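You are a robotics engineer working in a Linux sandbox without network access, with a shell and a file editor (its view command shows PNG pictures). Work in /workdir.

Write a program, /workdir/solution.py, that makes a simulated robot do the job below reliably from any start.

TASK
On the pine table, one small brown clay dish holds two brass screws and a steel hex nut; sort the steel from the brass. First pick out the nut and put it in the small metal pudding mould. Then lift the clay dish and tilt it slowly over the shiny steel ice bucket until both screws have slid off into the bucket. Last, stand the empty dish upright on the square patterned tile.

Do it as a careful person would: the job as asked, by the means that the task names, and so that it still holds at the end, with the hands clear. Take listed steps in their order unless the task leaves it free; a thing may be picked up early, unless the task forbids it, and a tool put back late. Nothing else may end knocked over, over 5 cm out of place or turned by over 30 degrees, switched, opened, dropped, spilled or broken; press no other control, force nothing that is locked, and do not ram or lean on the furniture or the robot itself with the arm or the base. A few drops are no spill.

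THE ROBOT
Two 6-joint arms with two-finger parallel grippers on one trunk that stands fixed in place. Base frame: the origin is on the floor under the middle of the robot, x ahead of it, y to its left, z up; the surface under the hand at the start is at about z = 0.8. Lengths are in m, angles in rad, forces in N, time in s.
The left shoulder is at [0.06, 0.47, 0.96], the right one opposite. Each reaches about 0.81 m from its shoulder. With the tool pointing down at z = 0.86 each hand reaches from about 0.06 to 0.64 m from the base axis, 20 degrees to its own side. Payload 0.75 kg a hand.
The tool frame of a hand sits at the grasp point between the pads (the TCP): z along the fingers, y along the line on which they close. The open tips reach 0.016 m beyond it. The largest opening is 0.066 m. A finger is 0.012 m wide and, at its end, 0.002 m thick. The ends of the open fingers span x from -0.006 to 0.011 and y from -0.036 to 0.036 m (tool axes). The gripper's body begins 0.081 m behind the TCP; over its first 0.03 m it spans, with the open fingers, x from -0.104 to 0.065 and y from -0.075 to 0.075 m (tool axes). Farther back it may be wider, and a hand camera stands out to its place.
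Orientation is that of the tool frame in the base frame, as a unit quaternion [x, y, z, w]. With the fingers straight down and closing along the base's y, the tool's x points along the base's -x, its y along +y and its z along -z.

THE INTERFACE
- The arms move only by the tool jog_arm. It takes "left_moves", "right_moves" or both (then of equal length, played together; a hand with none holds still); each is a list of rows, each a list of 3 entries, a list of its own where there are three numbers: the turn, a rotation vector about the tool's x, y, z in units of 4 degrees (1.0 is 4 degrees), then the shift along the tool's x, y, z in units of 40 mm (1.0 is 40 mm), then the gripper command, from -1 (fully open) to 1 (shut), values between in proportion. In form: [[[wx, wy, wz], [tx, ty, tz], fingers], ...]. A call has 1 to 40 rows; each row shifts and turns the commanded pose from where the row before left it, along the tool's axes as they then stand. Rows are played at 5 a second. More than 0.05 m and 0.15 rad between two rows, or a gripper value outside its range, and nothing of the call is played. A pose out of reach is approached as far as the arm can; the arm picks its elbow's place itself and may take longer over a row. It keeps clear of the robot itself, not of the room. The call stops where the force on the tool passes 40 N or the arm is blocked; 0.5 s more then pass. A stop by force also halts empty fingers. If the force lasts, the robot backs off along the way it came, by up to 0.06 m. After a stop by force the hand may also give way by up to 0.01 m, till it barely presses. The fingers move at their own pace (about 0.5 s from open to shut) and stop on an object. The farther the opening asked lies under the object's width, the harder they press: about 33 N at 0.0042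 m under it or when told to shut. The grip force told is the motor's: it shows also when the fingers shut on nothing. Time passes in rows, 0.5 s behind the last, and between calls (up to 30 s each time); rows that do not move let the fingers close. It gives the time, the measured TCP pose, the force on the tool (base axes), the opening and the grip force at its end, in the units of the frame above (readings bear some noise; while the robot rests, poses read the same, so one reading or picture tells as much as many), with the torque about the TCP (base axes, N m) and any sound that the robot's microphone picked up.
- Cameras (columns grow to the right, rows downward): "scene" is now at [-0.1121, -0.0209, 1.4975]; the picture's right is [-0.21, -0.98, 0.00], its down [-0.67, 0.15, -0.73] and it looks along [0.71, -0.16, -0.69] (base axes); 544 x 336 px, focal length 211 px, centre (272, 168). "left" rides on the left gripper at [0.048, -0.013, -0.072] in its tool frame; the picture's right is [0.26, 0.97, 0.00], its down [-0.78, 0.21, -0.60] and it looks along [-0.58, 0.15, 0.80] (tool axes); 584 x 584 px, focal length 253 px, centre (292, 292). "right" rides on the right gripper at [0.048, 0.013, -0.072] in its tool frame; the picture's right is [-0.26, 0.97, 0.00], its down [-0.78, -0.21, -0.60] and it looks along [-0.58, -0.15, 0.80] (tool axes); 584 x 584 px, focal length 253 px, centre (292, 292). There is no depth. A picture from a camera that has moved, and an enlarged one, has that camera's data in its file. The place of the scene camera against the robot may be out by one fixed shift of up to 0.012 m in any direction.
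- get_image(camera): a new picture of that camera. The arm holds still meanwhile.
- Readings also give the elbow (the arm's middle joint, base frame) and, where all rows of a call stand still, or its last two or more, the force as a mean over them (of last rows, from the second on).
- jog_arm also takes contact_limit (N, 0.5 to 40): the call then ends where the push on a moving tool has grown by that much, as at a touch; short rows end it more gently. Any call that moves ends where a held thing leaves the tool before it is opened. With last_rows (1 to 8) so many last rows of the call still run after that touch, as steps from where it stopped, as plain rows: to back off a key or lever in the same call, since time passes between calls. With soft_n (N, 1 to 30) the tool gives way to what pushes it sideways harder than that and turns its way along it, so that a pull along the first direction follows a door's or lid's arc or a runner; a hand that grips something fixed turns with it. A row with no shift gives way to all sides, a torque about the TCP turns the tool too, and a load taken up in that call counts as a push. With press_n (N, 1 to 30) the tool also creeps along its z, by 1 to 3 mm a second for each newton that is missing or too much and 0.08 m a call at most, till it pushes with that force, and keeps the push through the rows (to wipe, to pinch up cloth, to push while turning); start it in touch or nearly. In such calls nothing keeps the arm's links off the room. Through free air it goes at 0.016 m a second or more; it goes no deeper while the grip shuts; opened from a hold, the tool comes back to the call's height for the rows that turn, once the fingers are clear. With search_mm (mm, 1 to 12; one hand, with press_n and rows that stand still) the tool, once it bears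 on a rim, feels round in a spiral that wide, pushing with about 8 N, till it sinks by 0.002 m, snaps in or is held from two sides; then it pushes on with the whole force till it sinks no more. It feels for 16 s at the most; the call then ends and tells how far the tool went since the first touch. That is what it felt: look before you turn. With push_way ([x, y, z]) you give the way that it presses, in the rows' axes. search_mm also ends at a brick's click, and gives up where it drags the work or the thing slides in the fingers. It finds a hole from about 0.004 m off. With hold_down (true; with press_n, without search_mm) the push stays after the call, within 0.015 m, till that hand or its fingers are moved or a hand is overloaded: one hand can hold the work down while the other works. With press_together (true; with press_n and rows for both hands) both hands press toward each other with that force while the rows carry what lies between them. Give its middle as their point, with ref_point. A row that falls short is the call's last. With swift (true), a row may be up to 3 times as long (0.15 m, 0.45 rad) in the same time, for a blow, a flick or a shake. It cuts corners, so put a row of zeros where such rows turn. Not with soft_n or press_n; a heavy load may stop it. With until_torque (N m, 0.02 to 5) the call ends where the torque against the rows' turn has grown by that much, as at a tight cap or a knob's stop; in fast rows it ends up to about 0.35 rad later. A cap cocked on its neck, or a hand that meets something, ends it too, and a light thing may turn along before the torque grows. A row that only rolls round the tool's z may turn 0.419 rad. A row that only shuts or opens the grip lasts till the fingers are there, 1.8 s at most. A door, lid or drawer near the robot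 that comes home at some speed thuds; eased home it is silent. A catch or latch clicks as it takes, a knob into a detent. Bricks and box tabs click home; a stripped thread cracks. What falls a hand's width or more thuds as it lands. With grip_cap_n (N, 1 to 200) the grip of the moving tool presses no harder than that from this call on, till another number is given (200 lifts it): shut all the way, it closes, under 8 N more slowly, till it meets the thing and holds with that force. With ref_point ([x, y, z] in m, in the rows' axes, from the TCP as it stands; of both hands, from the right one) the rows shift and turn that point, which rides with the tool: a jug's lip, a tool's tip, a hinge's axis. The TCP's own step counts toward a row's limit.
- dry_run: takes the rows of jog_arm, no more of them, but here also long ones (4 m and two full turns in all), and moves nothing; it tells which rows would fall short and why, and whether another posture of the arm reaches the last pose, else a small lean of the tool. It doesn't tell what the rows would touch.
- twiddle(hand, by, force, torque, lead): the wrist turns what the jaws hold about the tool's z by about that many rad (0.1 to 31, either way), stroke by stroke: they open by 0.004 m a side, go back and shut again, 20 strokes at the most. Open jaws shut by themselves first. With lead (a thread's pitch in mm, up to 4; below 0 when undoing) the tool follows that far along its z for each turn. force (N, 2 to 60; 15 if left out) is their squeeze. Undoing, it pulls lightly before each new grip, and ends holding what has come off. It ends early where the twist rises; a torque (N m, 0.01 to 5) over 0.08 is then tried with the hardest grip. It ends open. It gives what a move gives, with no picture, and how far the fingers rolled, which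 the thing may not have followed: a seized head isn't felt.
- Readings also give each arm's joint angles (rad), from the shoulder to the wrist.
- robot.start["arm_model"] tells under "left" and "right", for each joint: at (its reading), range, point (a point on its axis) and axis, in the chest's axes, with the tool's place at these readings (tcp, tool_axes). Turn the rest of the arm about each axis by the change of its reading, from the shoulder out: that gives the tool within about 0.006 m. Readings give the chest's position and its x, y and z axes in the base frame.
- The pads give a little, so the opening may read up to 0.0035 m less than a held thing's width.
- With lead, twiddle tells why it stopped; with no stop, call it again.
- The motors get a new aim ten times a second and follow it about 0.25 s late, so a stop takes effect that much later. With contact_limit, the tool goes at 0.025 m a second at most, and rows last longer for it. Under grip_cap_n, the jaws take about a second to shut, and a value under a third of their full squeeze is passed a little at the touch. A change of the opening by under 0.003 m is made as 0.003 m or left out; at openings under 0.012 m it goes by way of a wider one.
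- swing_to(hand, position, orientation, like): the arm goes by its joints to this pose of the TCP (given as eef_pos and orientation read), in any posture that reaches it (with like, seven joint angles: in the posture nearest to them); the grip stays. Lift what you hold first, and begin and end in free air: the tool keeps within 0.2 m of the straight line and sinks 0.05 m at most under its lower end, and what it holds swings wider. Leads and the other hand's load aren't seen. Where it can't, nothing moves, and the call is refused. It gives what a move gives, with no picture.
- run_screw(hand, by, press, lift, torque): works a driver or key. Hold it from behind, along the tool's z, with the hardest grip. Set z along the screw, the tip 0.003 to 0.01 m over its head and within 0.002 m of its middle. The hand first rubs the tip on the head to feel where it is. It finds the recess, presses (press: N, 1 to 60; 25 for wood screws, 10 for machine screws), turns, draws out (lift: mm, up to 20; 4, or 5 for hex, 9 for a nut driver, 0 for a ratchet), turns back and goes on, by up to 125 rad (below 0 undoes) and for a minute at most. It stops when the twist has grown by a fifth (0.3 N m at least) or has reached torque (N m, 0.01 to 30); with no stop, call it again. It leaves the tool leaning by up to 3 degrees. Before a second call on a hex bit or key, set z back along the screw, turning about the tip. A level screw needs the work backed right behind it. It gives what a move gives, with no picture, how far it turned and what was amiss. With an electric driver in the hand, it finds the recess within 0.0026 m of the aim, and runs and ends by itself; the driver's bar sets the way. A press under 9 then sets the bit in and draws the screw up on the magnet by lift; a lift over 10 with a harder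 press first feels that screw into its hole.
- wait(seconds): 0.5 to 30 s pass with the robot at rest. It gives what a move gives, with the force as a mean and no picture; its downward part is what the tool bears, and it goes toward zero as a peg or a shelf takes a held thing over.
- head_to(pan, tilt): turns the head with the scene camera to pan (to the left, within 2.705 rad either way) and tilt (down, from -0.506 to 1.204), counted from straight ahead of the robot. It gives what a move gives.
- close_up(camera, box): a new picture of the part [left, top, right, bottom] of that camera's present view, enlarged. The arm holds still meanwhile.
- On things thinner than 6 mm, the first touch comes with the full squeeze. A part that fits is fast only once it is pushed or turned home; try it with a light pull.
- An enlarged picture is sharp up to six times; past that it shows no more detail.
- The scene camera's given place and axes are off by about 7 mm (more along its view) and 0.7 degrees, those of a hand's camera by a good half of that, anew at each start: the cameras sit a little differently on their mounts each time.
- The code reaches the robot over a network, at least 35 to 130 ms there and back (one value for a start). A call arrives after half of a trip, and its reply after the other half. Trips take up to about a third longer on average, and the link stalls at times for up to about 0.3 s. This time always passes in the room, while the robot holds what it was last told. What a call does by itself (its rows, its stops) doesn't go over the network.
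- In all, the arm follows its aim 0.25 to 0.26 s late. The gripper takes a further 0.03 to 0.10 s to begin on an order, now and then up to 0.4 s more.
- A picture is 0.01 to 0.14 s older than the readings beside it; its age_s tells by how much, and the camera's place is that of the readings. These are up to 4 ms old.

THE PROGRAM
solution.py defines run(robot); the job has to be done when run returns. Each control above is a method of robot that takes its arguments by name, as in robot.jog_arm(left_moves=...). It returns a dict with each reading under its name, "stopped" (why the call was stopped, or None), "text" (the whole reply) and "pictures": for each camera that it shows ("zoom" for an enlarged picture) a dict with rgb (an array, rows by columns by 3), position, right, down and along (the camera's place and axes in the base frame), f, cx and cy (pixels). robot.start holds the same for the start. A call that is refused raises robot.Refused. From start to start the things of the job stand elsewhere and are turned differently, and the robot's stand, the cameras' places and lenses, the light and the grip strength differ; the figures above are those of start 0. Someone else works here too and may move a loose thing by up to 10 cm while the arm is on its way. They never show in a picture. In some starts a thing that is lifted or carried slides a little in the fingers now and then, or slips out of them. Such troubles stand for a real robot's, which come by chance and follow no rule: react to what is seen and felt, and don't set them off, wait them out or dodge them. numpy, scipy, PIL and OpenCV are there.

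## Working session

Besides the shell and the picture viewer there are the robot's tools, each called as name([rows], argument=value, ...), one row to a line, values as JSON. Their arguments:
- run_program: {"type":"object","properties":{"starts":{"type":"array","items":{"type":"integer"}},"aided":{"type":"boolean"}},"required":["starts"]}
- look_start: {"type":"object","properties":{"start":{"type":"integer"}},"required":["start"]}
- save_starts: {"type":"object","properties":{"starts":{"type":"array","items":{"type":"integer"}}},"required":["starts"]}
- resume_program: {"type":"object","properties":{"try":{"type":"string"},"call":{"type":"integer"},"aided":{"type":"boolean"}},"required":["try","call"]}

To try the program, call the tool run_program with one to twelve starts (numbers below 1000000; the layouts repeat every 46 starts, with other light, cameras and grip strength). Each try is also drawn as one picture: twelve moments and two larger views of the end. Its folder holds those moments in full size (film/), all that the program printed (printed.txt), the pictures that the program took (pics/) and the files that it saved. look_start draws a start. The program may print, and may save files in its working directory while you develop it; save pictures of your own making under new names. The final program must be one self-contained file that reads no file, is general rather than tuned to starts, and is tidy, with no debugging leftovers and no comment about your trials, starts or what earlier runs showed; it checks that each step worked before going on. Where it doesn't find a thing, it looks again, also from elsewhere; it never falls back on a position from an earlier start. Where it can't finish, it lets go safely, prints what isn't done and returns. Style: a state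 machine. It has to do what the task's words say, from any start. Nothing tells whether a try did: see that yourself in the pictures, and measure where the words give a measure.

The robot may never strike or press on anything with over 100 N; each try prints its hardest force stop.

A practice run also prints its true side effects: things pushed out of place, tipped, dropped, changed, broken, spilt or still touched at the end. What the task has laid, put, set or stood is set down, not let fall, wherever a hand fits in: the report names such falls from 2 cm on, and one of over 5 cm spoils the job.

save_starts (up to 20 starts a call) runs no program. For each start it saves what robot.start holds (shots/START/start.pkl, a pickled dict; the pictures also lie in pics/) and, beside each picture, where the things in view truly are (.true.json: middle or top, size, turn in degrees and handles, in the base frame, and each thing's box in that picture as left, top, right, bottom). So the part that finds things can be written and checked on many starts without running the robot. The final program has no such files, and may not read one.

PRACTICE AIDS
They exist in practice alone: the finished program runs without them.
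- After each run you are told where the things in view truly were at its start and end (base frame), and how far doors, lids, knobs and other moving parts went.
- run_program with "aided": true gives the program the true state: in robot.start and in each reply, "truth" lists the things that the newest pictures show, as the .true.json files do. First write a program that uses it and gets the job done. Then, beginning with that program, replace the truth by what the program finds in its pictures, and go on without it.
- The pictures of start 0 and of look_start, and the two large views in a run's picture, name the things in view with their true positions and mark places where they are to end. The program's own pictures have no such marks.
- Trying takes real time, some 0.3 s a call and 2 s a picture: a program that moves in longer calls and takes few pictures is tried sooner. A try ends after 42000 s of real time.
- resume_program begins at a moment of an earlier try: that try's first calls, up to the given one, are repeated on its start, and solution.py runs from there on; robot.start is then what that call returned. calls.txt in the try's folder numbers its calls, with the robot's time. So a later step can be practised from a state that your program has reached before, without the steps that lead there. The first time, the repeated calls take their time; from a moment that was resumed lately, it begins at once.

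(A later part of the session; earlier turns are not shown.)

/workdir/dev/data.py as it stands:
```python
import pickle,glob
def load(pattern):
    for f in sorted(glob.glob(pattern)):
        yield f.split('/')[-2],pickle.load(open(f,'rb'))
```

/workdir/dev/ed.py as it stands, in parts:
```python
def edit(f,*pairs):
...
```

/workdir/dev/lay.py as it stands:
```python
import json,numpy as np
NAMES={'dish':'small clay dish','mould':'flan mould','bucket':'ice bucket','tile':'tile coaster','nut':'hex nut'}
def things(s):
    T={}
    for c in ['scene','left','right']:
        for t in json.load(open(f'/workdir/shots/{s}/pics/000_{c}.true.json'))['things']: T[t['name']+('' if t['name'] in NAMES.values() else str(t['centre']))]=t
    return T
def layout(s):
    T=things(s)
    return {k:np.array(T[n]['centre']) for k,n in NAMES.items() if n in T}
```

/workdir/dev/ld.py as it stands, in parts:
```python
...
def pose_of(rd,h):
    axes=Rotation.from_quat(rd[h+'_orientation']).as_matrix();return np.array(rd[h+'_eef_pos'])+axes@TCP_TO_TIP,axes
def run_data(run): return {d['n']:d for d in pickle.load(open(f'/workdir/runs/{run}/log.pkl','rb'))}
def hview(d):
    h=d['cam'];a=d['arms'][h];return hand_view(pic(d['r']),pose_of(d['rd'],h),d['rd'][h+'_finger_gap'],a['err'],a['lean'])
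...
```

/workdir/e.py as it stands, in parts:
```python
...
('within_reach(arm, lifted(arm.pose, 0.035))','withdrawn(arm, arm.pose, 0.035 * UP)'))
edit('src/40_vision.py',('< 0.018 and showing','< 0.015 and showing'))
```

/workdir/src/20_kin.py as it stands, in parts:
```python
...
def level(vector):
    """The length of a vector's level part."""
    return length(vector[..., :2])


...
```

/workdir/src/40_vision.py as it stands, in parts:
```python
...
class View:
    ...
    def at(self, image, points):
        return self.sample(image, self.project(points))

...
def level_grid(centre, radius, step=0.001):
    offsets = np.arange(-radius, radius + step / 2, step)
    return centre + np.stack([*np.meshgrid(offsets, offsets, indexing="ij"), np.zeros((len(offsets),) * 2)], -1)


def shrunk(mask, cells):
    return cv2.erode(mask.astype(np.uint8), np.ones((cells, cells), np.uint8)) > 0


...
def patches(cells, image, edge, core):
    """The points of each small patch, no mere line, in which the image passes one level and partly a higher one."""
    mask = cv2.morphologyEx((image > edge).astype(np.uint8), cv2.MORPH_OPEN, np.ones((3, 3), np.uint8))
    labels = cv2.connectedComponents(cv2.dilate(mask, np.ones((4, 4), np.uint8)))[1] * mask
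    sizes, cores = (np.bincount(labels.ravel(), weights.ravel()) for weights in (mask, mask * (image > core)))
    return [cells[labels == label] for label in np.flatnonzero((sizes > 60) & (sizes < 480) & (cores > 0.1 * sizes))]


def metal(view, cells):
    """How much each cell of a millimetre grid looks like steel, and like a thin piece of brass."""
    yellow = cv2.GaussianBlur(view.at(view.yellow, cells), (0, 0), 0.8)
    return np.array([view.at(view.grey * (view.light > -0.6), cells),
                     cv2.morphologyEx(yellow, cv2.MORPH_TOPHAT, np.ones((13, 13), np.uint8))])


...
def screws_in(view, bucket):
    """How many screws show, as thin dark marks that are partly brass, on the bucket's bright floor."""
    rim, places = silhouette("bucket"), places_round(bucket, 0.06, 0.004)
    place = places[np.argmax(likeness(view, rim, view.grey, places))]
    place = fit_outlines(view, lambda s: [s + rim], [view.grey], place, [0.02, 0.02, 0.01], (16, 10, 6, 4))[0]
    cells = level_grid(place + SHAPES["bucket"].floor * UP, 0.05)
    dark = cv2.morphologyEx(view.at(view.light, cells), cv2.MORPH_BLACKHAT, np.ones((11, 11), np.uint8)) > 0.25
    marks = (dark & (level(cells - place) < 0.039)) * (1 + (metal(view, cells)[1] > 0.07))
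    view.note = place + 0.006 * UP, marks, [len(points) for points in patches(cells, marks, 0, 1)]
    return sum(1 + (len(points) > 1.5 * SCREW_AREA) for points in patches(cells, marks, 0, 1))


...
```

```bash
cd /workdir && cat src/60_job.py
```

```text
# ---------------------------------------------------------------- the job

HEAD = {"pan": 0.0, "tilt": 0.85}
WORK_AREA = np.stack(combinations(np.arange(0.27, 0.76, 0.006), np.arange(-0.58, 0.58, 0.006), [TABLE_Z]), -1)
SOUND_HOLD, SHALLOW_HOLD = 0.016, 0.022  # heights of the finger ends on the dish's wall
FARTHEST_MOVE = 0.17  # how far from its last place a thing is looked for
MOST_SETBACKS, MOST_REPEATS, MOST_POURS, MOST_STEPS = 14, 5, 4, 120
MISHAPS = (Setback, np.linalg.LinAlgError, cv2.error)  # a picture that cannot be made out is a setback too


class Job:
    """The state machine.  Every state is a method that returns the next state, or None at the end."""

    def __init__(self, robot):
        self.link = Link(robot)
        self.arms = [Arm(self.link, side) for side in SIDES]
        self.arm = self.arms[0]  # the arm at work
        self.plan = None  # what it is to do next
        self.onward = {}  # for each arm, what the rest of the step costs with each hold on the dish
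        self.things = {}  # places as the scene camera sees them
        self.portraits = {}  # scene views of each thing at its place
        self.overview = self.wide = self.first_wide = self.first_things = None
        self.open_places = WORK_AREA  # where the things of the job may stand
        self.part = None  # the nut or stray screw that is to be picked up before the dish
        self.litter = np.zeros((0, 3))  # the brass in the dish, from the dish's place
        self.strips, self.failed_grips, self.passed_over, self.setbacks = [], [], [], []
        self.hand_overs = self.pours = self.counts_due = 0
        self.nut_sorted = self.poured = self.dish_stood = self.screw_lost = False

    def run(self):
        state = self.survey
        for _ in range(MOST_STEPS):
            try:
                state = state()
            except MISHAPS as setback:
                self.setbacks.append(str(setback))
                hopeless = len(self.setbacks) >= MOST_SETBACKS or self.setbacks.count(str(setback)) >= MOST_REPEATS
                state = None if hopeless else self.recover
            if state is None:
                break
        if self.screw_lost or not (self.nut_sorted and self.poured and self.dish_stood):
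            self.give_up()

    @property
    def cargo(self):
        return self.part.kind if self.part else "dish"

    @property
    def goal(self):
        return {"nut": "mould", "screw": "dish", "dish": "tile" if self.poured else "bucket"}[self.cargo]

    @property
    def looseness(self):
        """How far a held dish has slid out of the fingers, from 0 to 1."""
        return float(ramp(self.arm.hold[0][2], SOUND_HOLD, SHALLOW_HOLD)) if self.arm.load == "dish" else 0.0

    # ------------------------------------------------------------ looking

    def offset(self, arm):
        known = [each.offset for each in (arm, *self.arms) if each.offset is not None]
        return known[0] if known else np.zeros(3)

    def world(self, arm):
        """The things that stand on the table, in this arm's reckoning."""
        return {kind: place + self.offset(arm) for kind, place in self.things.items() if kind != arm.load}

    def scene_view(self, points=None, show_load=False):
        """The scene camera's picture with the arms masked out, enlarged to frame the given points."""
        if points is None:
            view = self.overview = View(self.link.call("get_image", camera="scene")["pictures"]["scene"])
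        else:
            size, pixels = np.array(self.overview.seen.shape[::-1]), self.overview.project(points)
            box = size * np.clip((np.ptp(pixels, axis=0) / size).max(), 1 / 6, 1)
            corner = np.clip((pixels.min(0) + pixels.max(0) - box) / 2, 0, size - box)
            box = np.r_[corner, corner + box].round().astype(int).tolist()
            view = View(self.link.call("close_up", camera="scene", box=box)["pictures"]["zoom"])
        for arm in self.arms:
            centres, radii = body_balls(arm, arm.q, arm.gap, None if show_load else arm.dish_hold)
            view.hide_balls(centres - self.offset(arm), radii + (0.03 if arm.offset is None else 0.015))
        return view

    def hand_view(self, arm):
        picture = self.link.call("get_image", camera=arm.side)["pictures"][arm.side]
        return hand_view(picture, arm.read_pose, arm.gap, arm.camera_error, arm.lean)

    def look_around(self):
        """Views through the cameras of the empty hands, from one standpoint after another, each with its offset."""
        views = []
        for arm in [arm for arm in self.arms if not arm.load]:
            for pose in lookouts(arm):
                self.travel(arm, pose)
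                views.append((self.hand_view(arm), self.offset(arm)))
            self.step_aside(arm)
        return views

    def calibrate(self, arm):
        """Finds the fingers in their own camera, against one piece of table or another."""
        for yaw in (0.0, 0.6, -0.6):
            self.travel(arm, park_pose(arm, yaw))
            picture = self.link.call("get_image", camera=arm.side)["pictures"][arm.side]
            arm.camera_error = camera_error(View(picture), arm.read_pose, arm.gap)
            if arm.camera_error is not None:
                return
        arm.camera_error = np.zeros(3)

    def look_for(self, kind, centre, radius):
        """An enlarged scene view, and where it shows a thing within this radius (or None)."""
        frame = [centre + ring(radius + SHAPES[kind].reach, z, 8) for z in (0, SHAPES[kind].height)]
        view = self.scene_view(np.vstack(frame), show_load=kind == "dish")
        return view, locate(view, kind, places_round(centre, radius, 0.004))

    def search(self, kind, guesses):
        """Takes a closer look at each of these places till it finds the thing."""
        for guess in guesses:
            view, place = self.look_for(kind, guess, 0.04)
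            if place is not None:
                stayed = kind in self.things and length(place - self.things[kind]) < 0.004
                self.portraits[kind] = [view] + (self.portraits[kind][1:] if stayed else [])
                self.things[kind] = place
                return True
        return False

    def find_things(self):
        """Finds all that stands on the table; what the scene camera misses, the hands' cameras look for."""
        if self.overview is None:
            self.link.call("head_to", **HEAD)
            self.scene_view()
        self.wide = self.scene_view(np.vstack([WORK_AREA, WORK_AREA + 0.1 * UP]))
        regions = {kind: self.open_places for kind in without(SHAPES, self.arm.load)}
        for kind in without(self.things, "dish"):
            regions[kind] = self.open_places[level(self.open_places - self.things[kind]) < FARTHEST_MOVE]
        missing = [kind for kind in regions if not self.search(kind, likeliest(self.wide, kind, regions[kind]))]
        if self.arm.load != "dish" and "dish" not in missing and "tile" in self.things:
            if level(self.things["dish"] - self.things["tile"]) < 0.09:
                top = on_tile(self.things)[2] + 0.02
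                self.things["dish"] = self.wide.crossing(self.things["dish"] + 0.02 * UP, top) - 0.02 * UP
                missing = [kind for kind in missing if kind != "tile"]
        views = self.look_around() if missing else []
        for kind in missing:
            seen = [(locate(view, kind, regions[kind] + offset), offset) for view, offset in views]
            guesses = [place - offset for place, offset in seen if place is not None]
            if not guesses and not {"mould": self.nut_sorted, "bucket": self.poured}.get(kind):
                raise Setback(f"the {kind} is not to be found")
            if guesses and not self.search(kind, guesses):
                self.things[kind] = np.median(guesses, 0)
                self.portraits[kind] = [self.look_for(kind, self.things[kind], 0.04)[0]]
        if not self.strips:
            self.portray_table()

    def front(self):
        """How near to the robot a thing may stand on the table."""
        return table_front(self.wide, min(place[0] for place in self.things.values())) + 0.02

    def strip_view(self, cells):
        return self.scene_view(cells[::100, ::100].reshape(-1, 3))

    def portray_table(self):
        """Notes how the table looks at first, so that its clutter is never taken for a thing of the job."""
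        self.first_wide, self.first_things = self.wide, dict(self.things)
        self.open_places = WORK_AREA[bareness(self.wide, WORK_AREA, 0.04, self.things) > 0.6]
        for y in np.arange(-0.48, 0.5, 0.24):
            cells = level_grid(np.array([self.front() + 0.19, y, TABLE_Z + 0.003]), 0.2)[:, 50:-50]
            view = self.strip_view(cells)
            self.strips.append((cells, metal(view, cells), view.clear_of(self.things, cells)))

    def find_strays(self):
        """The nut and the screws that lie loose on the table, the nut first."""
        moved = {kind: place for kind, place in self.first_things.items() if level(self.things[kind] - place) > 0.01}
        parts = []
        for cells, before, known in self.strips:
            view = self.strip_view(cells)
            vacated = view.under(moved, cells)
            bare = (known | vacated) & view.clear_of(self.things, cells)
            parts += loose_parts(view, cells, bare, 0.25, before * ~vacated)
        parts = [part for part in parts if all(length(part.place - place) > 0.02 for place in self.passed_over)]
        return sorted(parts, key=lambda part: part.kind)

    def confirm(self, *kinds):
        """Makes sure that these things are still where they were."""
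        for kind in kinds:
            known = self.things[kind]
            view, place = self.look_for(kind, known, 0.125)
            shift = np.nan if place is None else level(place - known)
            if shift < 0.012:
                continue
            alike = np.fmax.reduce([resemblance(view, earlier, kind, known) for earlier in self.portraits[kind]])
            self.portraits[kind][1:] = [view]
            if alike < 0.3 or (shift > 0.035 and not alike > 0.6):
                raise Setback(f"the {kind} is not where it was")

    def sight(self, kind, radius):
        """Finds a thing with the hand's camera and learns the arm's errors from it.  Returns the straightened view."""
        arm = self.arm
        view, expected = self.hand_view(arm), self.world(arm)[kind]
        place = align(view, kind, expected, radius)
        if place is None or abs(place[2] - expected[2]) > 0.03:
            raise Setback(f"the {arm.side} camera does not find the {kind} standing")
        if length(place - expected) > (0.05 if arm.offset is None else 0.025):
            self.things[kind] = at_height(place - self.offset(arm), self.things[kind][2])
            if length(place - expected) > radius:
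                raise Setback(f"the {kind} is not where it was")
        arm.lean, arm.offset = view.lean, place - self.things[kind]
        return view

    def sight_part(self, part, close):
        """The part as the hand's camera finds it, from close by or from a stand-off."""
        arm = self.arm
        if part.in_dish:
            view = self.sight("dish", 0.012 if close else 0.11)
            dish = self.world(arm)["dish"]
            floor = dish + DISH_FLOOR * UP
            seen = find_nut(view, at_height(part.place, floor[2]), 0.012) if close else find_nut(view, floor, 0.04)
            seen = seen and replace(seen, in_dish=True, litter=find_brass(view, dish))
        else:
            view, radius = self.hand_view(arm), 0.02 if close else 0.05
            seen = part.kind == "nut" and find_nut(view, part.place, radius, 0.008 if close else 1e-5)
            cells = level_grid(part.place + 0.003 * UP, radius + 0.03)
            near = loose_parts(view, cells, view.clear_of(self.world(arm), cells), 0.18)
            near = [each for each in near if each.kind == part.kind]
            seen = seen or min(near, key=lambda each: length(each.place - part.place), default=None)
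            if not seen and not close:
                self.passed_over.append(self.part.place)
        if not seen:
            raise Setback(f"the {arm.side} camera does not find the {part.kind}")
        return seen

    def sight_load(self):
        """Learns from the scene camera's view of the held dish by how much the arm is off in this posture."""
        arm = self.arm
        reckoned = held_place(arm.hold, arm.pose)
        place = self.look_for("dish", reckoned - arm.offset, 0.035)[1]
        if place is not None:
            arm.offset = reckoned - place

    def check_hold(self):
        """Measures how the dish now sits in the fingers, and looks whether there is brass in it."""
        arm = self.arm
        view = self.hand_view(arm)
        view.straighten(swing(UP, arm.pose[1] @ arm.hold[1][2]))
        place = align(view, "dish", held_place(arm.hold, (view.tip, view.lean.T @ arm.read_pose[1])), 0.012)
        if place is not None:
            arm.hold = facing(view.tip - place, view.lean.T @ arm.read_pose[1])
            self.note_brass(find_brass(view, place))

    def note_brass(self, brass):
        if len(brass) and self.pours < MOST_POURS:
            self.poured = False

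    # ------------------------------------------------------------ moving

    def travel(self, arm, pose, within=None):
        arm.follow(route(arm, pose, self.world(arm)))
        if within:
            arm.settle(pose, within)

    def step_aside(self, arm):
        """Takes an arm out of the scene camera's way; with a load it stays low and over the table."""
        if arm.load:
            self.travel(arm, waiting_pose(arm, self.world(arm)))
        elif length(arm.pose[0] - park_pose(arm)[0]) > 0.05:
            self.travel(arm, park_pose(arm))

    def approach(self, target, axes):
        """Goes to where the hand's camera sees the target, and looks whether anything has moved meanwhile."""
        arm = self.arm
        self.travel(arm, stand_off(arm, target, axes, self.world(arm)))
        self.confirm(*self.world(arm))

    def hover(self, kind, above, axes, within):
        """Brings the hand to a point counted from a thing's place, steering by its camera.  Returns the last view."""
        for _ in range(3):
            tip = self.world(self.arm)[kind] + above
            if self.arm.joints((tip, axes))[1] > LONGEST_STRETCH + 0.009:
                raise Setback(f"the {kind} is beyond the {self.arm.side} arm's reach")
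            self.travel(self.arm, (tip, axes), within)
            view = self.sight(kind, 0.03)
            if length(self.world(self.arm)[kind] + above - tip) < 0.008:
                break
        return view

    def set_down(self, place, pose):
        """Brings the load to a place, lowers it till the ground bears it, lets go and draws the hand clear."""
        arm = self.arm
        from_place = pose[0] - place - self.offset(arm)
        self.travel(arm, withdrawn(arm, pose, 0.04 * UP))
< truncated lines 288-331 >
...ed = free_spots(without(self.things, self.cargo), radius, self.front())
        bare = bareness(self.wide, spots, radius + 0.01, {"dish": self.things["dish"]})
        return spots, np.where(bare > 0.7, cramped, np.inf)

    def relay_spots(self, ways):
        """Bare spots, each with the cost of taking the cargo up there and bringing it to its goal."""
        spots, cramped = self.bare_spots()
        taking = np.full(len(spots), np.inf)
        for arm, (holds, costs) in ways.items():
            best = np.argsort(costs)[:min(np.isfinite(costs).sum(), 9)]
            if len(best):
                costs = self.spot_costs(arm, (holds[0][best], holds[1][best]), spots) + costs[best]
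                taking = np.minimum(taking, costs.min(1))
        return spots, HAND_OVER_COST * (1 + self.hand_overs) + cramped + taking

    def laying(self, spots, costs):
        """The best way to set the load down on one of these spots."""
        arm = self.arm
        distances = level(spots - held_place(arm.hold, arm.pose))
        costs = costs + self.spot_costs(arm, arm.hold, spots) + (1 + 15 * self.looseness) * distances
        spot = spots[np.argmin(costs)]
        choice = best_pose(arm, *stand_costs(arm, arm.hold, spot + self.offset(arm), self.world(arm)))
        return replace(choice, cost=costs.min(), details=spot)

    # ------------------------------------------------------------ states

    def survey(self):
        """With both arms out of the way, finds everything and decides what is left to do."""
        for arm in self.arms:
            if arm.camera_error is None:
                self.calibrate(arm)
            self.step_aside(arm)
        self.find_things()
        if self.arm.load:
            return self.choose_way
        dish = self.things["dish"]
        view = self.scene_view(dish + ring(0.11, 0.015))
        self.litter = find_brass(view, dish) - dish
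        self.note_brass(self.litter)
        nut = find_nut(view, dish + DISH_FLOOR * UP, 0.04)
        self.part = nut and replace(nut, in_dish=True, litter=dish + self.litter)
        if not nut and (self.pours or self.setbacks or not self.nut_sorted):
            self.part = next(iter(self.find_strays()), None)
        if self.cargo == "nut":
            self.nut_sorted = False
        elif not self.nut_sorted:
            return self.seek_nut
        if self.part:
            return self.choose_pinch
        if self.poured and self.counts_due:
            return self.count_screws
        self.dish_stood = self.dish_stood and self.poured and stands_on_tile(view, self.first_wide, self.things)
        return None if self.dish_stood else self.choose_dish_grip

    def seek_nut(self):
        """The scene camera does not show the nut: the hands look into dish and mould, and over the table."""
        for vessel in ("dish", "mould"):
            plan = cheapest(drop_in(arm, vessel, self.world(arm)) for arm in self.arms)
            if not np.isfinite(plan.cost):
                continue
            self.arm = arm = plan.arm
            self.approach(plan.pose[0], plan.pose[1])
            self.sight(vessel, 0.11)
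            view = self.hover(vessel, 0.085 * UP - 0.04 * plan.pose[1][:, 0], plan.pose[1], 0.005)
            place = self.world(arm)[vessel]
            nut = vessel == "dish" and find_nut(view, place + DISH_FLOOR * UP, 0.04)
            self.step_aside(arm)
            if nut:
                self.part = replace(nut, in_dish=True, litter=find_brass(view, place)).shifted(-arm.offset)
                return self.choose_pinch
            if vessel == "mould" and holds_nut(view, place):
                self.nut_sorted = True
                return self.survey
        for view, offset in self.look_around():
            nut = find_nut(view, at_height(view.tip, TABLE_Z) + [0.08, 0, offset[2]], 0.2)
            if nut:
                self.part = nut.shifted(-offset)
                return self.choose_pinch
        raise Setback("the nut is not to be found")

    def choose_pinch(self):
        drops = [drop_in(arm, self.goal, self.world(arm)).cost for arm in self.arms]
        grips = [pinch(arm, self.part.shifted(self.offset(arm)), self.world(arm)) for arm in self.arms]
        self.plan = cheapest(replace(grip, cost=grip.cost + min(drop, min(drops) + HAND_OVER_COST + 1))
                             for grip, drop in zip(grips, drops))
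        if not np.isfinite(self.plan.cost):
            if self.cargo == "screw":
                self.passed_over.append(self.part.place)
                self.screw_lost = True
            raise Setback(f"the {self.cargo} or the {self.goal} is out of reach")
        self.arm = self.plan.arm
        return self.pick_part

    def pick_part(self):
        arm, plan = self.arm, self.plan
        arm.set_gap(NUT_GAP)
        for _ in range(2):
            self.approach(self.part.place + self.offset(arm), plan.pose[1])
            part = self.sight_part(self.part.shifted(self.offset(arm)), close=False)
            plan = pinch(arm, part, self.world(arm), arm.pose[1], self.failed_grips)
            if not np.isfinite(plan.cost):
                raise Setback(f"there is no grip on the {part.kind}")
            if length(turn_of(plan.pose[1] @ arm.pose[1].T)) < 0.45:
                break
        pose = plan.pose
        self.travel(arm, lifted(pose, 0.035))
        for _ in range(3):
            arm.glide(lifted(pose, 0.018))
            arm.settle(lifted(pose, 0.018), 0.002)
            shift = self.sight_part(part, close=True).place - part.place
            part, pose = part.shifted(shift), (pose[0] + shift, pose[1])
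            if length(shift) < 0.005:
                break
        arm.glide(lifted(pose, 0.011), 0.004)
        arm.settle(lifted(pose, 0.011), 0.001)
        if part.in_dish:
            arm.glide(lifted(pose, -0.003), 0.003, learn=False)
        else:
            arm.touch_down(pose)
        arm.set_gap(0)
        least, most = HELD_GAPS[part.kind]
        if not (0.0125 if part.in_dish else least) < arm.gap < most:
            self.failed_grips.append(pose[1])
            self.release(NUT_GAP)
            raise Setback(f"the fingers did not close on the {part.kind} alone")
        arm.load, arm.hold = part.kind, (pose[0] - part.place, arm.pose[1])
        arm.glide(withdrawn(arm, arm.pose, 0.05 * UP), 0.006)
        return self.choose_way

    def choose_way(self):
        """With the load in hand: on to its goal, or down on the table to be taken up anew."""
        arm, things = self.arm, self.world(self.arm)
        if arm.load == "dish":
            self.check_hold()
        if self.goal == "bucket":
            self.plan, state = pour(arm, arm.hold, things), self.pour_screws
            self.plan.cost += 5 * HAND_OVER_COST * self.looseness
        elif self.goal == "tile":
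            self.plan = best_pose(arm, *stand_costs(arm, arm.hold, on_tile(things), without(things, "tile")))
            state = self.stand_dish
        else:
            self.plan, state = drop_in(arm, self.goal, things), self.put_part
        if self.plan.cost > HAND_OVER_COST + 1:
            relay = self.laying(*self.relay_spots(self.ways_on()))
            if self.plan.cost >= relay.cost + 1:
                self.plan, state = relay, self.hand_over
        return state

    def hand_over(self):
        if not np.isfinite(self.plan.cost):
            raise Setback(f"neither the {self.goal} nor a place to set the {self.cargo} down is in reach")
        self.set_down(self.plan.details, self.plan.pose)
        self.hand_overs += 1
        return self.survey

    def put_part(self):
        """Lays the nut in the mould, or a stray screw back in the dish."""
        arm, vessel = self.arm, self.goal
        self.approach(self.world(arm)[vessel] + 0.015 * UP, self.plan.pose[1])
        self.sight(vessel, 0.11)
        plan = drop_in(arm, vessel, self.world(arm))
        if not np.isfinite(plan.cost):
            return self.choose_way
        target, axes = plan.pose[0] - self.world(arm)[vessel], plan.pose[1]
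        self.hover(vessel, at_height(target, 0.064), axes, 0.002)
        pose = self.world(arm)[vessel] + target, axes
        arm.glide(lifted(pose, 0.03), 0.006)
        arm.settle(lifted(pose, 0.03), 0.002)
        arm.glide(pose, 0.005, learn=False)
        if arm.pose[0][2] > pose[0][2] + 0.01:
            raise Setback(f"the hand does not get into the {vessel}")
        self.let_go_inside(pose)
        arm.glide(withdrawn(arm, pose, 0.075 * UP), 0.006)
        self.hand_overs = 0
        if vessel == "mould":
            self.nut_sorted = holds_nut(self.sight("mould", 0.03), self.world(arm)["mould"])
        else:
            self.poured = False
        return self.survey

    def choose_dish_grip(self):
        ways = self.ways_on()
        spots, costs = self.relay_spots(ways)
        best = np.argsort(costs)[:40]
        for arm, (holds, direct) in ways.items():
            relayed = (self.spot_costs(arm, holds, spots[best]) + costs[best, None]).min(0)
            self.onward[arm] = np.minimum(direct, rim_holds(arm)[1] + relayed)
        self.plan = cheapest(rim_grip(arm, self.world(arm), self.litter, self.onward[arm]) for arm in self.arms)
        if not np.isfinite(self.plan.cost):
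            raise Setback(f"the dish or the {self.goal} is out of reach")
        self.arm = self.plan.arm
        return self.pick_dish

    def pick_dish(self):
        arm, plan = self.arm, self.plan
        arm.set_gap(RIM_GAP)
        self.approach(0.6 * self.world(arm)["dish"] + 0.4 * plan.pose[0], plan.pose[1])
        view = self.sight("dish", 0.11)
        dish = self.world(arm)["dish"]
        litter = np.vstack([self.litter, find_brass(view, dish) - dish])
        plan = rim_grip(arm, self.world(arm), litter, self.onward[arm], arm.pose[1])
        if not np.isfinite(plan.cost):
            raise Setback("there is no grip on the dish")
        target, axes = plan.pose[0] - dish, plan.pose[1]
        wall = UP + np.tan(WALL_LEAN) * heading(bearing(target))
        self.hover("dish", target + 0.042 * wall, axes, 0.003)
        pose = self.world(arm)["dish"] + target + 0.014 * wall, axes
        arm.glide(pose, 0.006)
        arm.settle(pose, 0.002)
        self.sight("dish", 0.012)
        pose = self.world(arm)["dish"] + target, axes
        arm.glide(pose, 0.004, learn=False)
        if arm.pose[0][2] > pose[0][2] + 0.002:
            arm.settle(pose, 0.002)
        if arm.pose[0][2] > pose[0][2] + 0.006:
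            raise Setback("the fingers do not get down beside the dish's wall")
        arm.set_gap(0)
        if not HELD_GAPS["dish"][0] < arm.gap < HELD_GAPS["dish"][1]:
            self.release(RIM_GAP)
            raise Setback("the fingers did not close on the dish's wall alone")
        arm.load, arm.hold = "dish", facing(arm.pose[0] - self.world(arm)["dish"], arm.pose[1])
        arm.glide(withdrawn(arm, arm.pose, 0.035 * UP), 0.005)
        return self.choose_way

    def pour_screws(self):
        arm, plan = self.arm, self.plan

        def tip(first, last, step):
            poses = pour_poses(arm, arm.hold, self.world(arm)["bucket"], *plan.details, degrees(first, last, step))
            arm.follow(arm.joints(poses)[0])

        if held_place(arm.hold, arm.pose)[0] - arm.offset[0] < self.front() + 0.75 * EDGE_ROOM:
            inland = self.laying(*self.bare_spots())
            if np.isfinite(inland.cost):
                self.travel(arm, lifted(inland.pose, 0.025))
        self.travel(arm, plan.pose, 0.005)
        planned = arm.hold
        self.check_hold()
        if length(arm.hold[0] - planned[0]) > 0.007:
            return self.choose_way
        self.confirm("bucket")
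        tip(0, 55, 2.5)
        try:
            self.confirm("bucket")
        except Setback:
            tip(55, 0, -5)
            raise
        self.pours, self.hand_overs = self.pours + 1, 0
        tip(55, 120, 2.5)
        self.poured, self.counts_due = True, 2
        arm.play([], rests=8)
        tip(120, 0, -5)
        self.check_hold()
        if self.poured:
            return self.choose_way
        self.plan = self.laying(*self.relay_spots(self.ways_on()))
        return self.hand_over

    def count_screws(self):
        """Looks into the bucket.  If a screw is missing there, the hands' cameras look for it on the table."""
        plan = cheapest(peer_down(arm, self.world(arm)["bucket"], self.world(arm)) for arm in self.arms)
        self.counts_due -= 1
        if not np.isfinite(plan.cost):
            raise Setback("no hand can look into the bucket")
        self.arm = arm = plan.arm
        arm.set_gap(FULL_GAP)
        self.travel(arm, plan.pose)
        self.screw_lost = screws_in(self.hand_view(arm), self.world(arm)["bucket"]) < 2
        if not self.screw_lost:
            self.counts_due = 0
        for view, offset in self.look_around() if self.counts_due else []:
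            cells = level_grid(self.things["bucket"] + offset + 0.003 * UP, 0.2)
            bare = view.clear_of({kind: place + offset for kind, place in self.things.items()}, cells)
            for part in [part.shifted(-offset) for part in loose_parts(view, cells, bare, 0.18)]:
                if part.kind == "screw" and level(self.open_places - part.place).min() < 0.01:
                    self.part = part
                    return self.choose_pinch
        return self.survey

    def stand_dish(self):
        self.set_down(on_tile(self.things), self.plan.pose)
        self.dish_stood = True
        return self.survey

    def recover(self):
        """After a setback: lets go of what is not held soundly, draws the hand clear and looks again."""
        arm = self.arm
        if arm.load and arm.gap < HELD_GAPS[arm.load][0]:
            self.release(0.02)
        arm.glide(arm.pose_at(raised(arm, arm.q, CLEAR_Z)), 0.015)
        return self.survey

    def give_up(self):
        """Sets down what is held, draws the hands clear and tells what is left undone."""
        for attempt in range(4):
            try:
                self.recover()
                if self.arm.load:
                    if attempt == 0:
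                        self.survey()
                    plan = self.laying(*self.bare_spots())
                    self.set_down(plan.details, plan.pose)
                self.step_aside(self.arm)
                break
            except MISHAPS as setback:
                self.setbacks.append(str(setback))
        steps = {
            "the nut is not in the mould": self.nut_sorted,
            "the screws are not both in the bucket": self.poured and not self.screw_lost,
            "the dish is not on the tile": self.dish_stood,
            f"the {self.arm.load} is still held": not self.arm.load,
        }
        print("Not done:", "; ".join(text for text, done in steps.items() if not done))
        print("Setbacks:", "; ".join(dict.fromkeys(self.setbacks)))


def run(robot):
    Job(robot).run()
```

```bash
cd /workdir && cat t44.py && cat dev/ed.py && cat build.sh && sed -n 285,335p src/60_job.py && cat src/10_head.py
```

```text
exec(open('dev/ld.py').read())
import glob
ims=[]
for f in sorted(sum([glob.glob(f'runs/{a}_*') for a in sys.argv[1:]],[])):
    run=f.split('/')[1];D=run_data(run)
    for n,d in D.items():
        if d['state']=='count_screws' and d['cam']=='left' and abs(pose_of(d['rd'],'left')[0][2]-0.965)<0.03:
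            off=[o for o in [d['arms'][d['cam']]['offset']]+[a['offset'] for a in d['arms'].values()] if o is not None][0]
            v=hview(d);b=d['things']['bucket']+off;c=screws_in(v,b);fl,m,*z=v.note
            cells=level_grid(fl,0.05);im=np.dstack([v.at(bgr(d)[...,k].astype(np.float32),cells) for k in range(3)]).astype(np.uint8)
            print(run,'%.2f'%c,((fl-b)*1e3).round(),z)
            ims.append(cv2.resize(np.hstack([im,np.dstack([m*127]*3).astype(np.uint8)]),None,fx=1.5,fy=1.5))
show(ims,4)
def edit(f,*pairs):
    f='/workdir/'+f;s=open(f).read()
    for a,b in pairs:
        if isinstance(a,tuple):
            i=s.index(a[0]);j=s.index(a[1],i) if a[1] else len(s);s=s[:i]+b+s[j:]
        else:
            assert s.count(a)==1,(f,a,s.count(a))
            s=s.replace(a,b)
    open(f,'w').write(s)
#!/bin/sh
cd /workdir
if [ "$1" = final ]; then cat src/*.py | grep -v '^ *view.note = ' > solution.py; else cat src/*.py dev/debug.py > solution.py; fi
cd /tmp && python -c "import sys;sys.path.insert(0,'/workdir');import solution" && wc -l /workdir/solution.py
        arm = self.arm
        from_place = pose[0] - place - self.offset(arm)
        self.travel(arm, withdrawn(arm, pose, 0.04 * UP))
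        self.confirm(*self.world(arm))
        if arm.load == "dish":
            self.sight_load()
        pose = place + self.offset(arm) + from_place, pose[1]
        arm.glide(lifted(pose, 0.012), 0.005)
        arm.settle(lifted(pose, 0.012), 0.003)
        arm.touch_down(pose)
        self.release(0.02 if arm.load == "dish" else NUT_GAP)

    def release(self, gap):
        arm = self.arm
        arm.load = arm.hold = None
        arm.set_gap(gap)
        arm.glide(withdrawn(arm, arm.pose, 0.03 * UP - 0.025 * arm.pose[1][:, 2]), 0.006)

    def let_go_inside(self, pose):
        """Opens a little and shuts again: that shows that the part is gone, and keeps the fingers off the walls."""
        arm = self.arm
        kind, hold = arm.load, arm.hold
        for rise in (0.004, 0.008, 0.012):
            arm.load = arm.hold = None
            arm.set_gap(arm.gap + 0.006)
            arm.set_gap(0)
            if arm.gap < HELD_GAPS[kind][0]:
                return
            arm.load, arm.hold = kind, hold
            arm.glide(lifted(pose, rise), learn=False)
        raise Setback(f"the {kind} does not come free")

    # ------------------------------------------------------------ weighing a hand-over

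    def ways_on(self):
        """For each arm its holds on the cargo, and what it costs to reach the goal with each."""
        return {arm: goal_costs(arm, self.goal, without(self.world(arm), self.cargo)) for arm in self.arms}

    def spot_costs(self, arm, holds, spots):
        """For each spot and hold, how awkward it is for the arm to have the cargo stand there."""
        things = without(self.world(arm), self.cargo)
        return np.array([stand_costs(arm, holds, spot + self.offset(arm), things)[0].min(-1) for spot in spots])

    def bare_spots(self):
        """Spots of the table that have room for the cargo, and how cramped each is."""
        radius = SHAPES["dish"].reach if self.cargo == "dish" else 0.02
        spots, cramped = free_spots(without(self.things, self.cargo), radius, self.front())
        bare = bareness(self.wide, spots, radius + 0.01, {"dish": self.things["dish"]})
        return spots, np.where(bare > 0.7, cramped, np.inf)

    def relay_spots(self, ways):
"""Sort the steel from the brass.

The nut goes from the clay dish into the pudding mould, the screws are poured into the ice bucket,
and the dish is stood on the tile.  The scene camera finds the things, a planner picks arm and
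posture, the hand cameras steer the last centimetres, and a state machine checks every step.
"""
from dataclasses import dataclass, field, replace

import cv2
import numpy as np
from scipy.ndimage import gaussian_filter1d
from scipy.spatial import cKDTree
from scipy.spatial.transform import Rotation

TABLE_Z = 0.8
UP = np.array([0.0, 0.0, 1.0])
SIDES = ("left", "right")


@dataclass(frozen=True)
class Shape:
    """A thing taken as round: its greatest radius, its height, its inner radii at foot and top, its floor."""
    reach: float
    height: float
    hollow: tuple = None
    floor: float = 0.0


SHAPES = {
    "dish": Shape(0.06, 0.033, (0.044, 0.053), 0.006),
    "mould": Shape(0.039, 0.049, (0.025, 0.036), 0.004),
    "bucket": Shape(0.078, 0.118, floor=0.006),
    "tile": Shape(0.064, 0.008),
}
DISH_FLOOR = SHAPES["dish"].floor
NUT_WIDTH, NUT_HEIGHT = 0.0175, 0.008
SCREW_AREA = 170  # square millimetres that a lying screw covers
HELD_GAPS = {"nut": (0.006, 0.0215), "screw": (0.0015, 0.012), "dish": (0.0015, 0.013)}  # openings of a sound grip


@dataclass
class Part:
    """A nut or a screw: the point of the ground under it, a bearing to grip it in, and what lies about."""
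    kind: str
    place: np.ndarray
    across: float
    in_dish: bool = False
    litter: np.ndarray = field(default_factory=lambda: np.zeros((0, 3)))

    def shifted(self, offset):
        return replace(self, place=self.place + offset, litter=self.litter + offset)
```

```bash
cd /workdir && python - <<'E'
exec(open('dev/ed.py').read())
edit('src/40_vision.py',
('''    marks = (dark & (level(cells - place) < 0.039)) * (1 + (metal(view, cells)[1] > 0.07))
''','''    brass = dark & (level(cells - place) < 0.039) & (metal(view, cells)[1] > 0.07)
    marks = (dark & ~shrunk(~brass, 7)) * (1 + brass)
'''))
E
./build.sh && python t44.py 029 028 027
```

```text
1825 /workdir/solution.py
027_start186 0.00 [-57.  -3.   4.] [[]]
027_start186 2.00 [ 6. -1.  6.] [[269]]
027_start186 2.00 [ 6. -1.  6.] [[267]]
027_start186 2.00 [ 5. -1.  6.] [[173, 180]]
027_start214 0.00 [-4. -6.  3.] [[]]
027_start214 1.00 [-4. -6.  4.] [[170]]
027_start214 2.00 [-6. -9.  4.] [[106, 175]]
028_start186 2.00 [ 5. -3.  8.] [[88, 191]]
028_start193 2.00 [ -3. -15.   5.] [[176, 191]]
028_start197 2.00 [-5. -5.  2.] [[95, 85]]
028_start232 2.00 [3. 0. 6.] [[185, 189]]
028_start243 2.00 [ 7. -5.  1.] [[180, 184]]
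028_start255 3.00 [ 2. -7.  4.] [[130, 93, 87]]
028_start260 2.00 [-3. -7.  6.] [[238, 171]]
028_start266 2.00 [-0. -4.  7.] [[175, 97]]
029_start277 2.00 [-6. -3.  9.] [[179, 175]]
029_start280 2.00 [-1.  0.  6.] [[321]]
029_start283 2.00 [ -1. -16.  11.] [[360]]
029_start287 2.00 [-1. -2.  3.] [[104, 172]]
029_start292 2.00 [ 3. -1. 11.] [[167, 99]]
029_start296 2.00 [10. -1.  7.] [[158, 176]]
029_start298 2.00 [-2. -2.  5.] [[107, 139]]
029_start302 2.00 [ 3. -7.  6.] [[176, 180]]
029_start305 2.00 [ 6. -7. 10.] [[169, 183]]
029_start305 2.00 [ 6. -7. 10.] [[168, 178]]
029_start314 2.00 [ 4. -4.  5.] [[72, 116]]
029_start317 2.00 [-2. -5.  9.] [[178, 189]]
029_start318 2.00 [ 0. -5.  4.] [[192, 171]]
```

View /workdir/v/a.png

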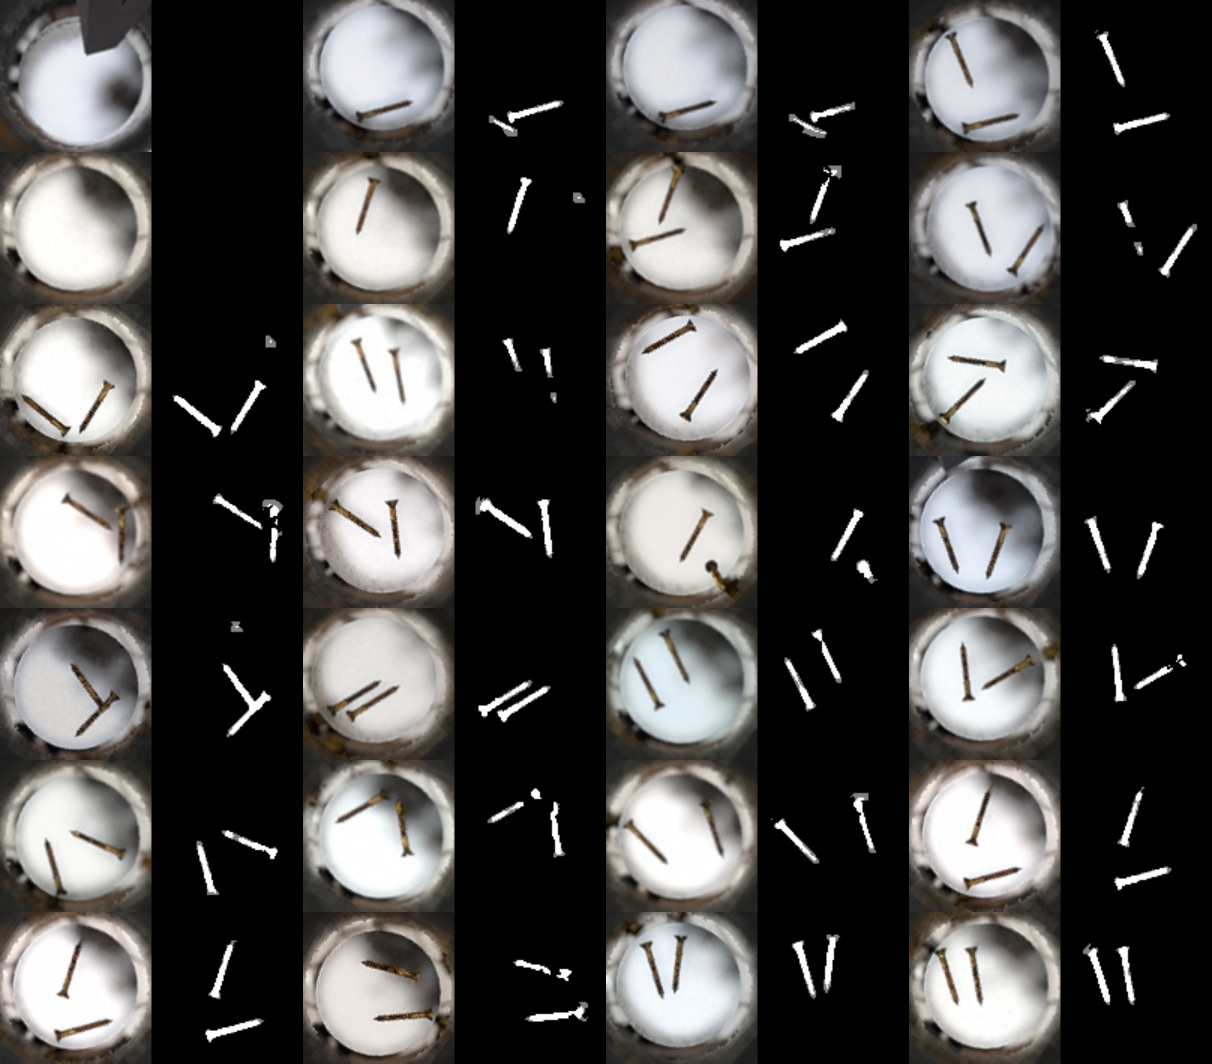

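```bash
cd /workdir && cat > t45.py <<'E'
exec(open('dev/ld.py').read())
import glob
data=[]
for f in sorted(sum([glob.glob(f'runs/{a}_*') for a in ('027','028','029')],[])):
    run=f.split('/')[1];D=run_data(run)
    for n,d in D.items():
        if d['state']=='count_screws' and d['cam']=='left' and abs(pose_of(d['rd'],'left')[0][2]-0.965)<0.03:
            off=[o for o in [d['arms'][d['cam']]['offset']]+[a['offset'] for a in d['arms'].values()] if o is not None][0]
            v=hview(d);b=d['things']['bucket']+off;c=screws_in(v,b);fl,m,*z=v.note
            cells=level_grid(fl,0.05)
            data.append((cells,cv2.morphologyEx(v.at(v.light, cells), cv2.MORPH_BLACKHAT, np.ones((11, 11), np.uint8)),metal(v,cells)[1],level(cells-fl),v.at(v.light,cells)))
truth=[0,1,1,2,0,1,2]+[2]*(len(data)-7)
for dil in (7,11,15,21):
  for th in (0.05,0.07):
    for rad in (0.036,0.039):
        out=[];weak=[];single=[]
        for (cells,bh,br,r,li),t in zip(data,truth):
            dark=(bh>0.25)&(r<rad);brass=dark&(br>th)
            marks=(dark&~shrunk(~brass,dil))*(1+brass)
            s=sorted([len(p) for p in patches(cells,marks,0,1)])[::-1]
            out.append(sum(1+(x>1.5*170) for x in s))
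            if t==2: weak.append(max(s[1] if len(s)>1 else 0,(s[0] if s else 0)-195))
            if t==1: single.append(s)
        print(dil,th,rad,''.join(map(str,out)),sorted(weak)[:4],single)
E
python t45.py
```

```text
7 0.05 0.036 1112012222223222222222222223 [68, 72, 82, 92] [[169], [163], [170]]
7 0.05 0.039 1112022232223222222222323223 [72, 84, 92, 92] [[185], [188], [170, 79]]
7 0.07 0.036 0112012222222222222222222222 [68, 72, 82, 85] [[169], [135], [170]]
7 0.07 0.039 0112012222223222222222222222 [72, 84, 85, 87] [[185], [160], [170]]
11 0.05 0.036 1112012222223222222222222223 [68, 72, 99, 103] [[169], [169], [170]]
11 0.05 0.039 1112022232223222222222333223 [72, 84, 99, 103] [[185], [194], [170, 95]]
11 0.07 0.036 0112012222223222222222222222 [68, 72, 82, 94] [[169], [145], [170]]
11 0.07 0.039 0112012222223222222222222222 [72, 84, 94, 99] [[185], [170], [170]]
15 0.05 0.036 1112012222223222222222322223 [68, 72, 99, 104] [[169], [169], [170]]
15 0.05 0.039 1112022222224222222222333323 [72, 84, 99, 104] [[185], [194], [170, 95]]
15 0.07 0.036 0112012222223222222222222222 [68, 72, 97, 99] [[169], [155], [170]]
15 0.07 0.039 0112012222223222222222322322 [72, 84, 99, 104] [[185], [180], [170]]
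21 0.05 0.036 1112012222223222222222322223 [68, 72, 99, 104] [[169], [169], [170]]
21 0.05 0.039 1112022222224222222222333323 [84, 88, 99, 104] [[185], [194], [170, 95]]
21 0.07 0.036 0112012222223222222222322222 [68, 72, 99, 104] [[169], [166], [170]]
21 0.07 0.039 0112012222223222222222323322 [84, 88, 99, 104] [[185], [191], [170]]
```

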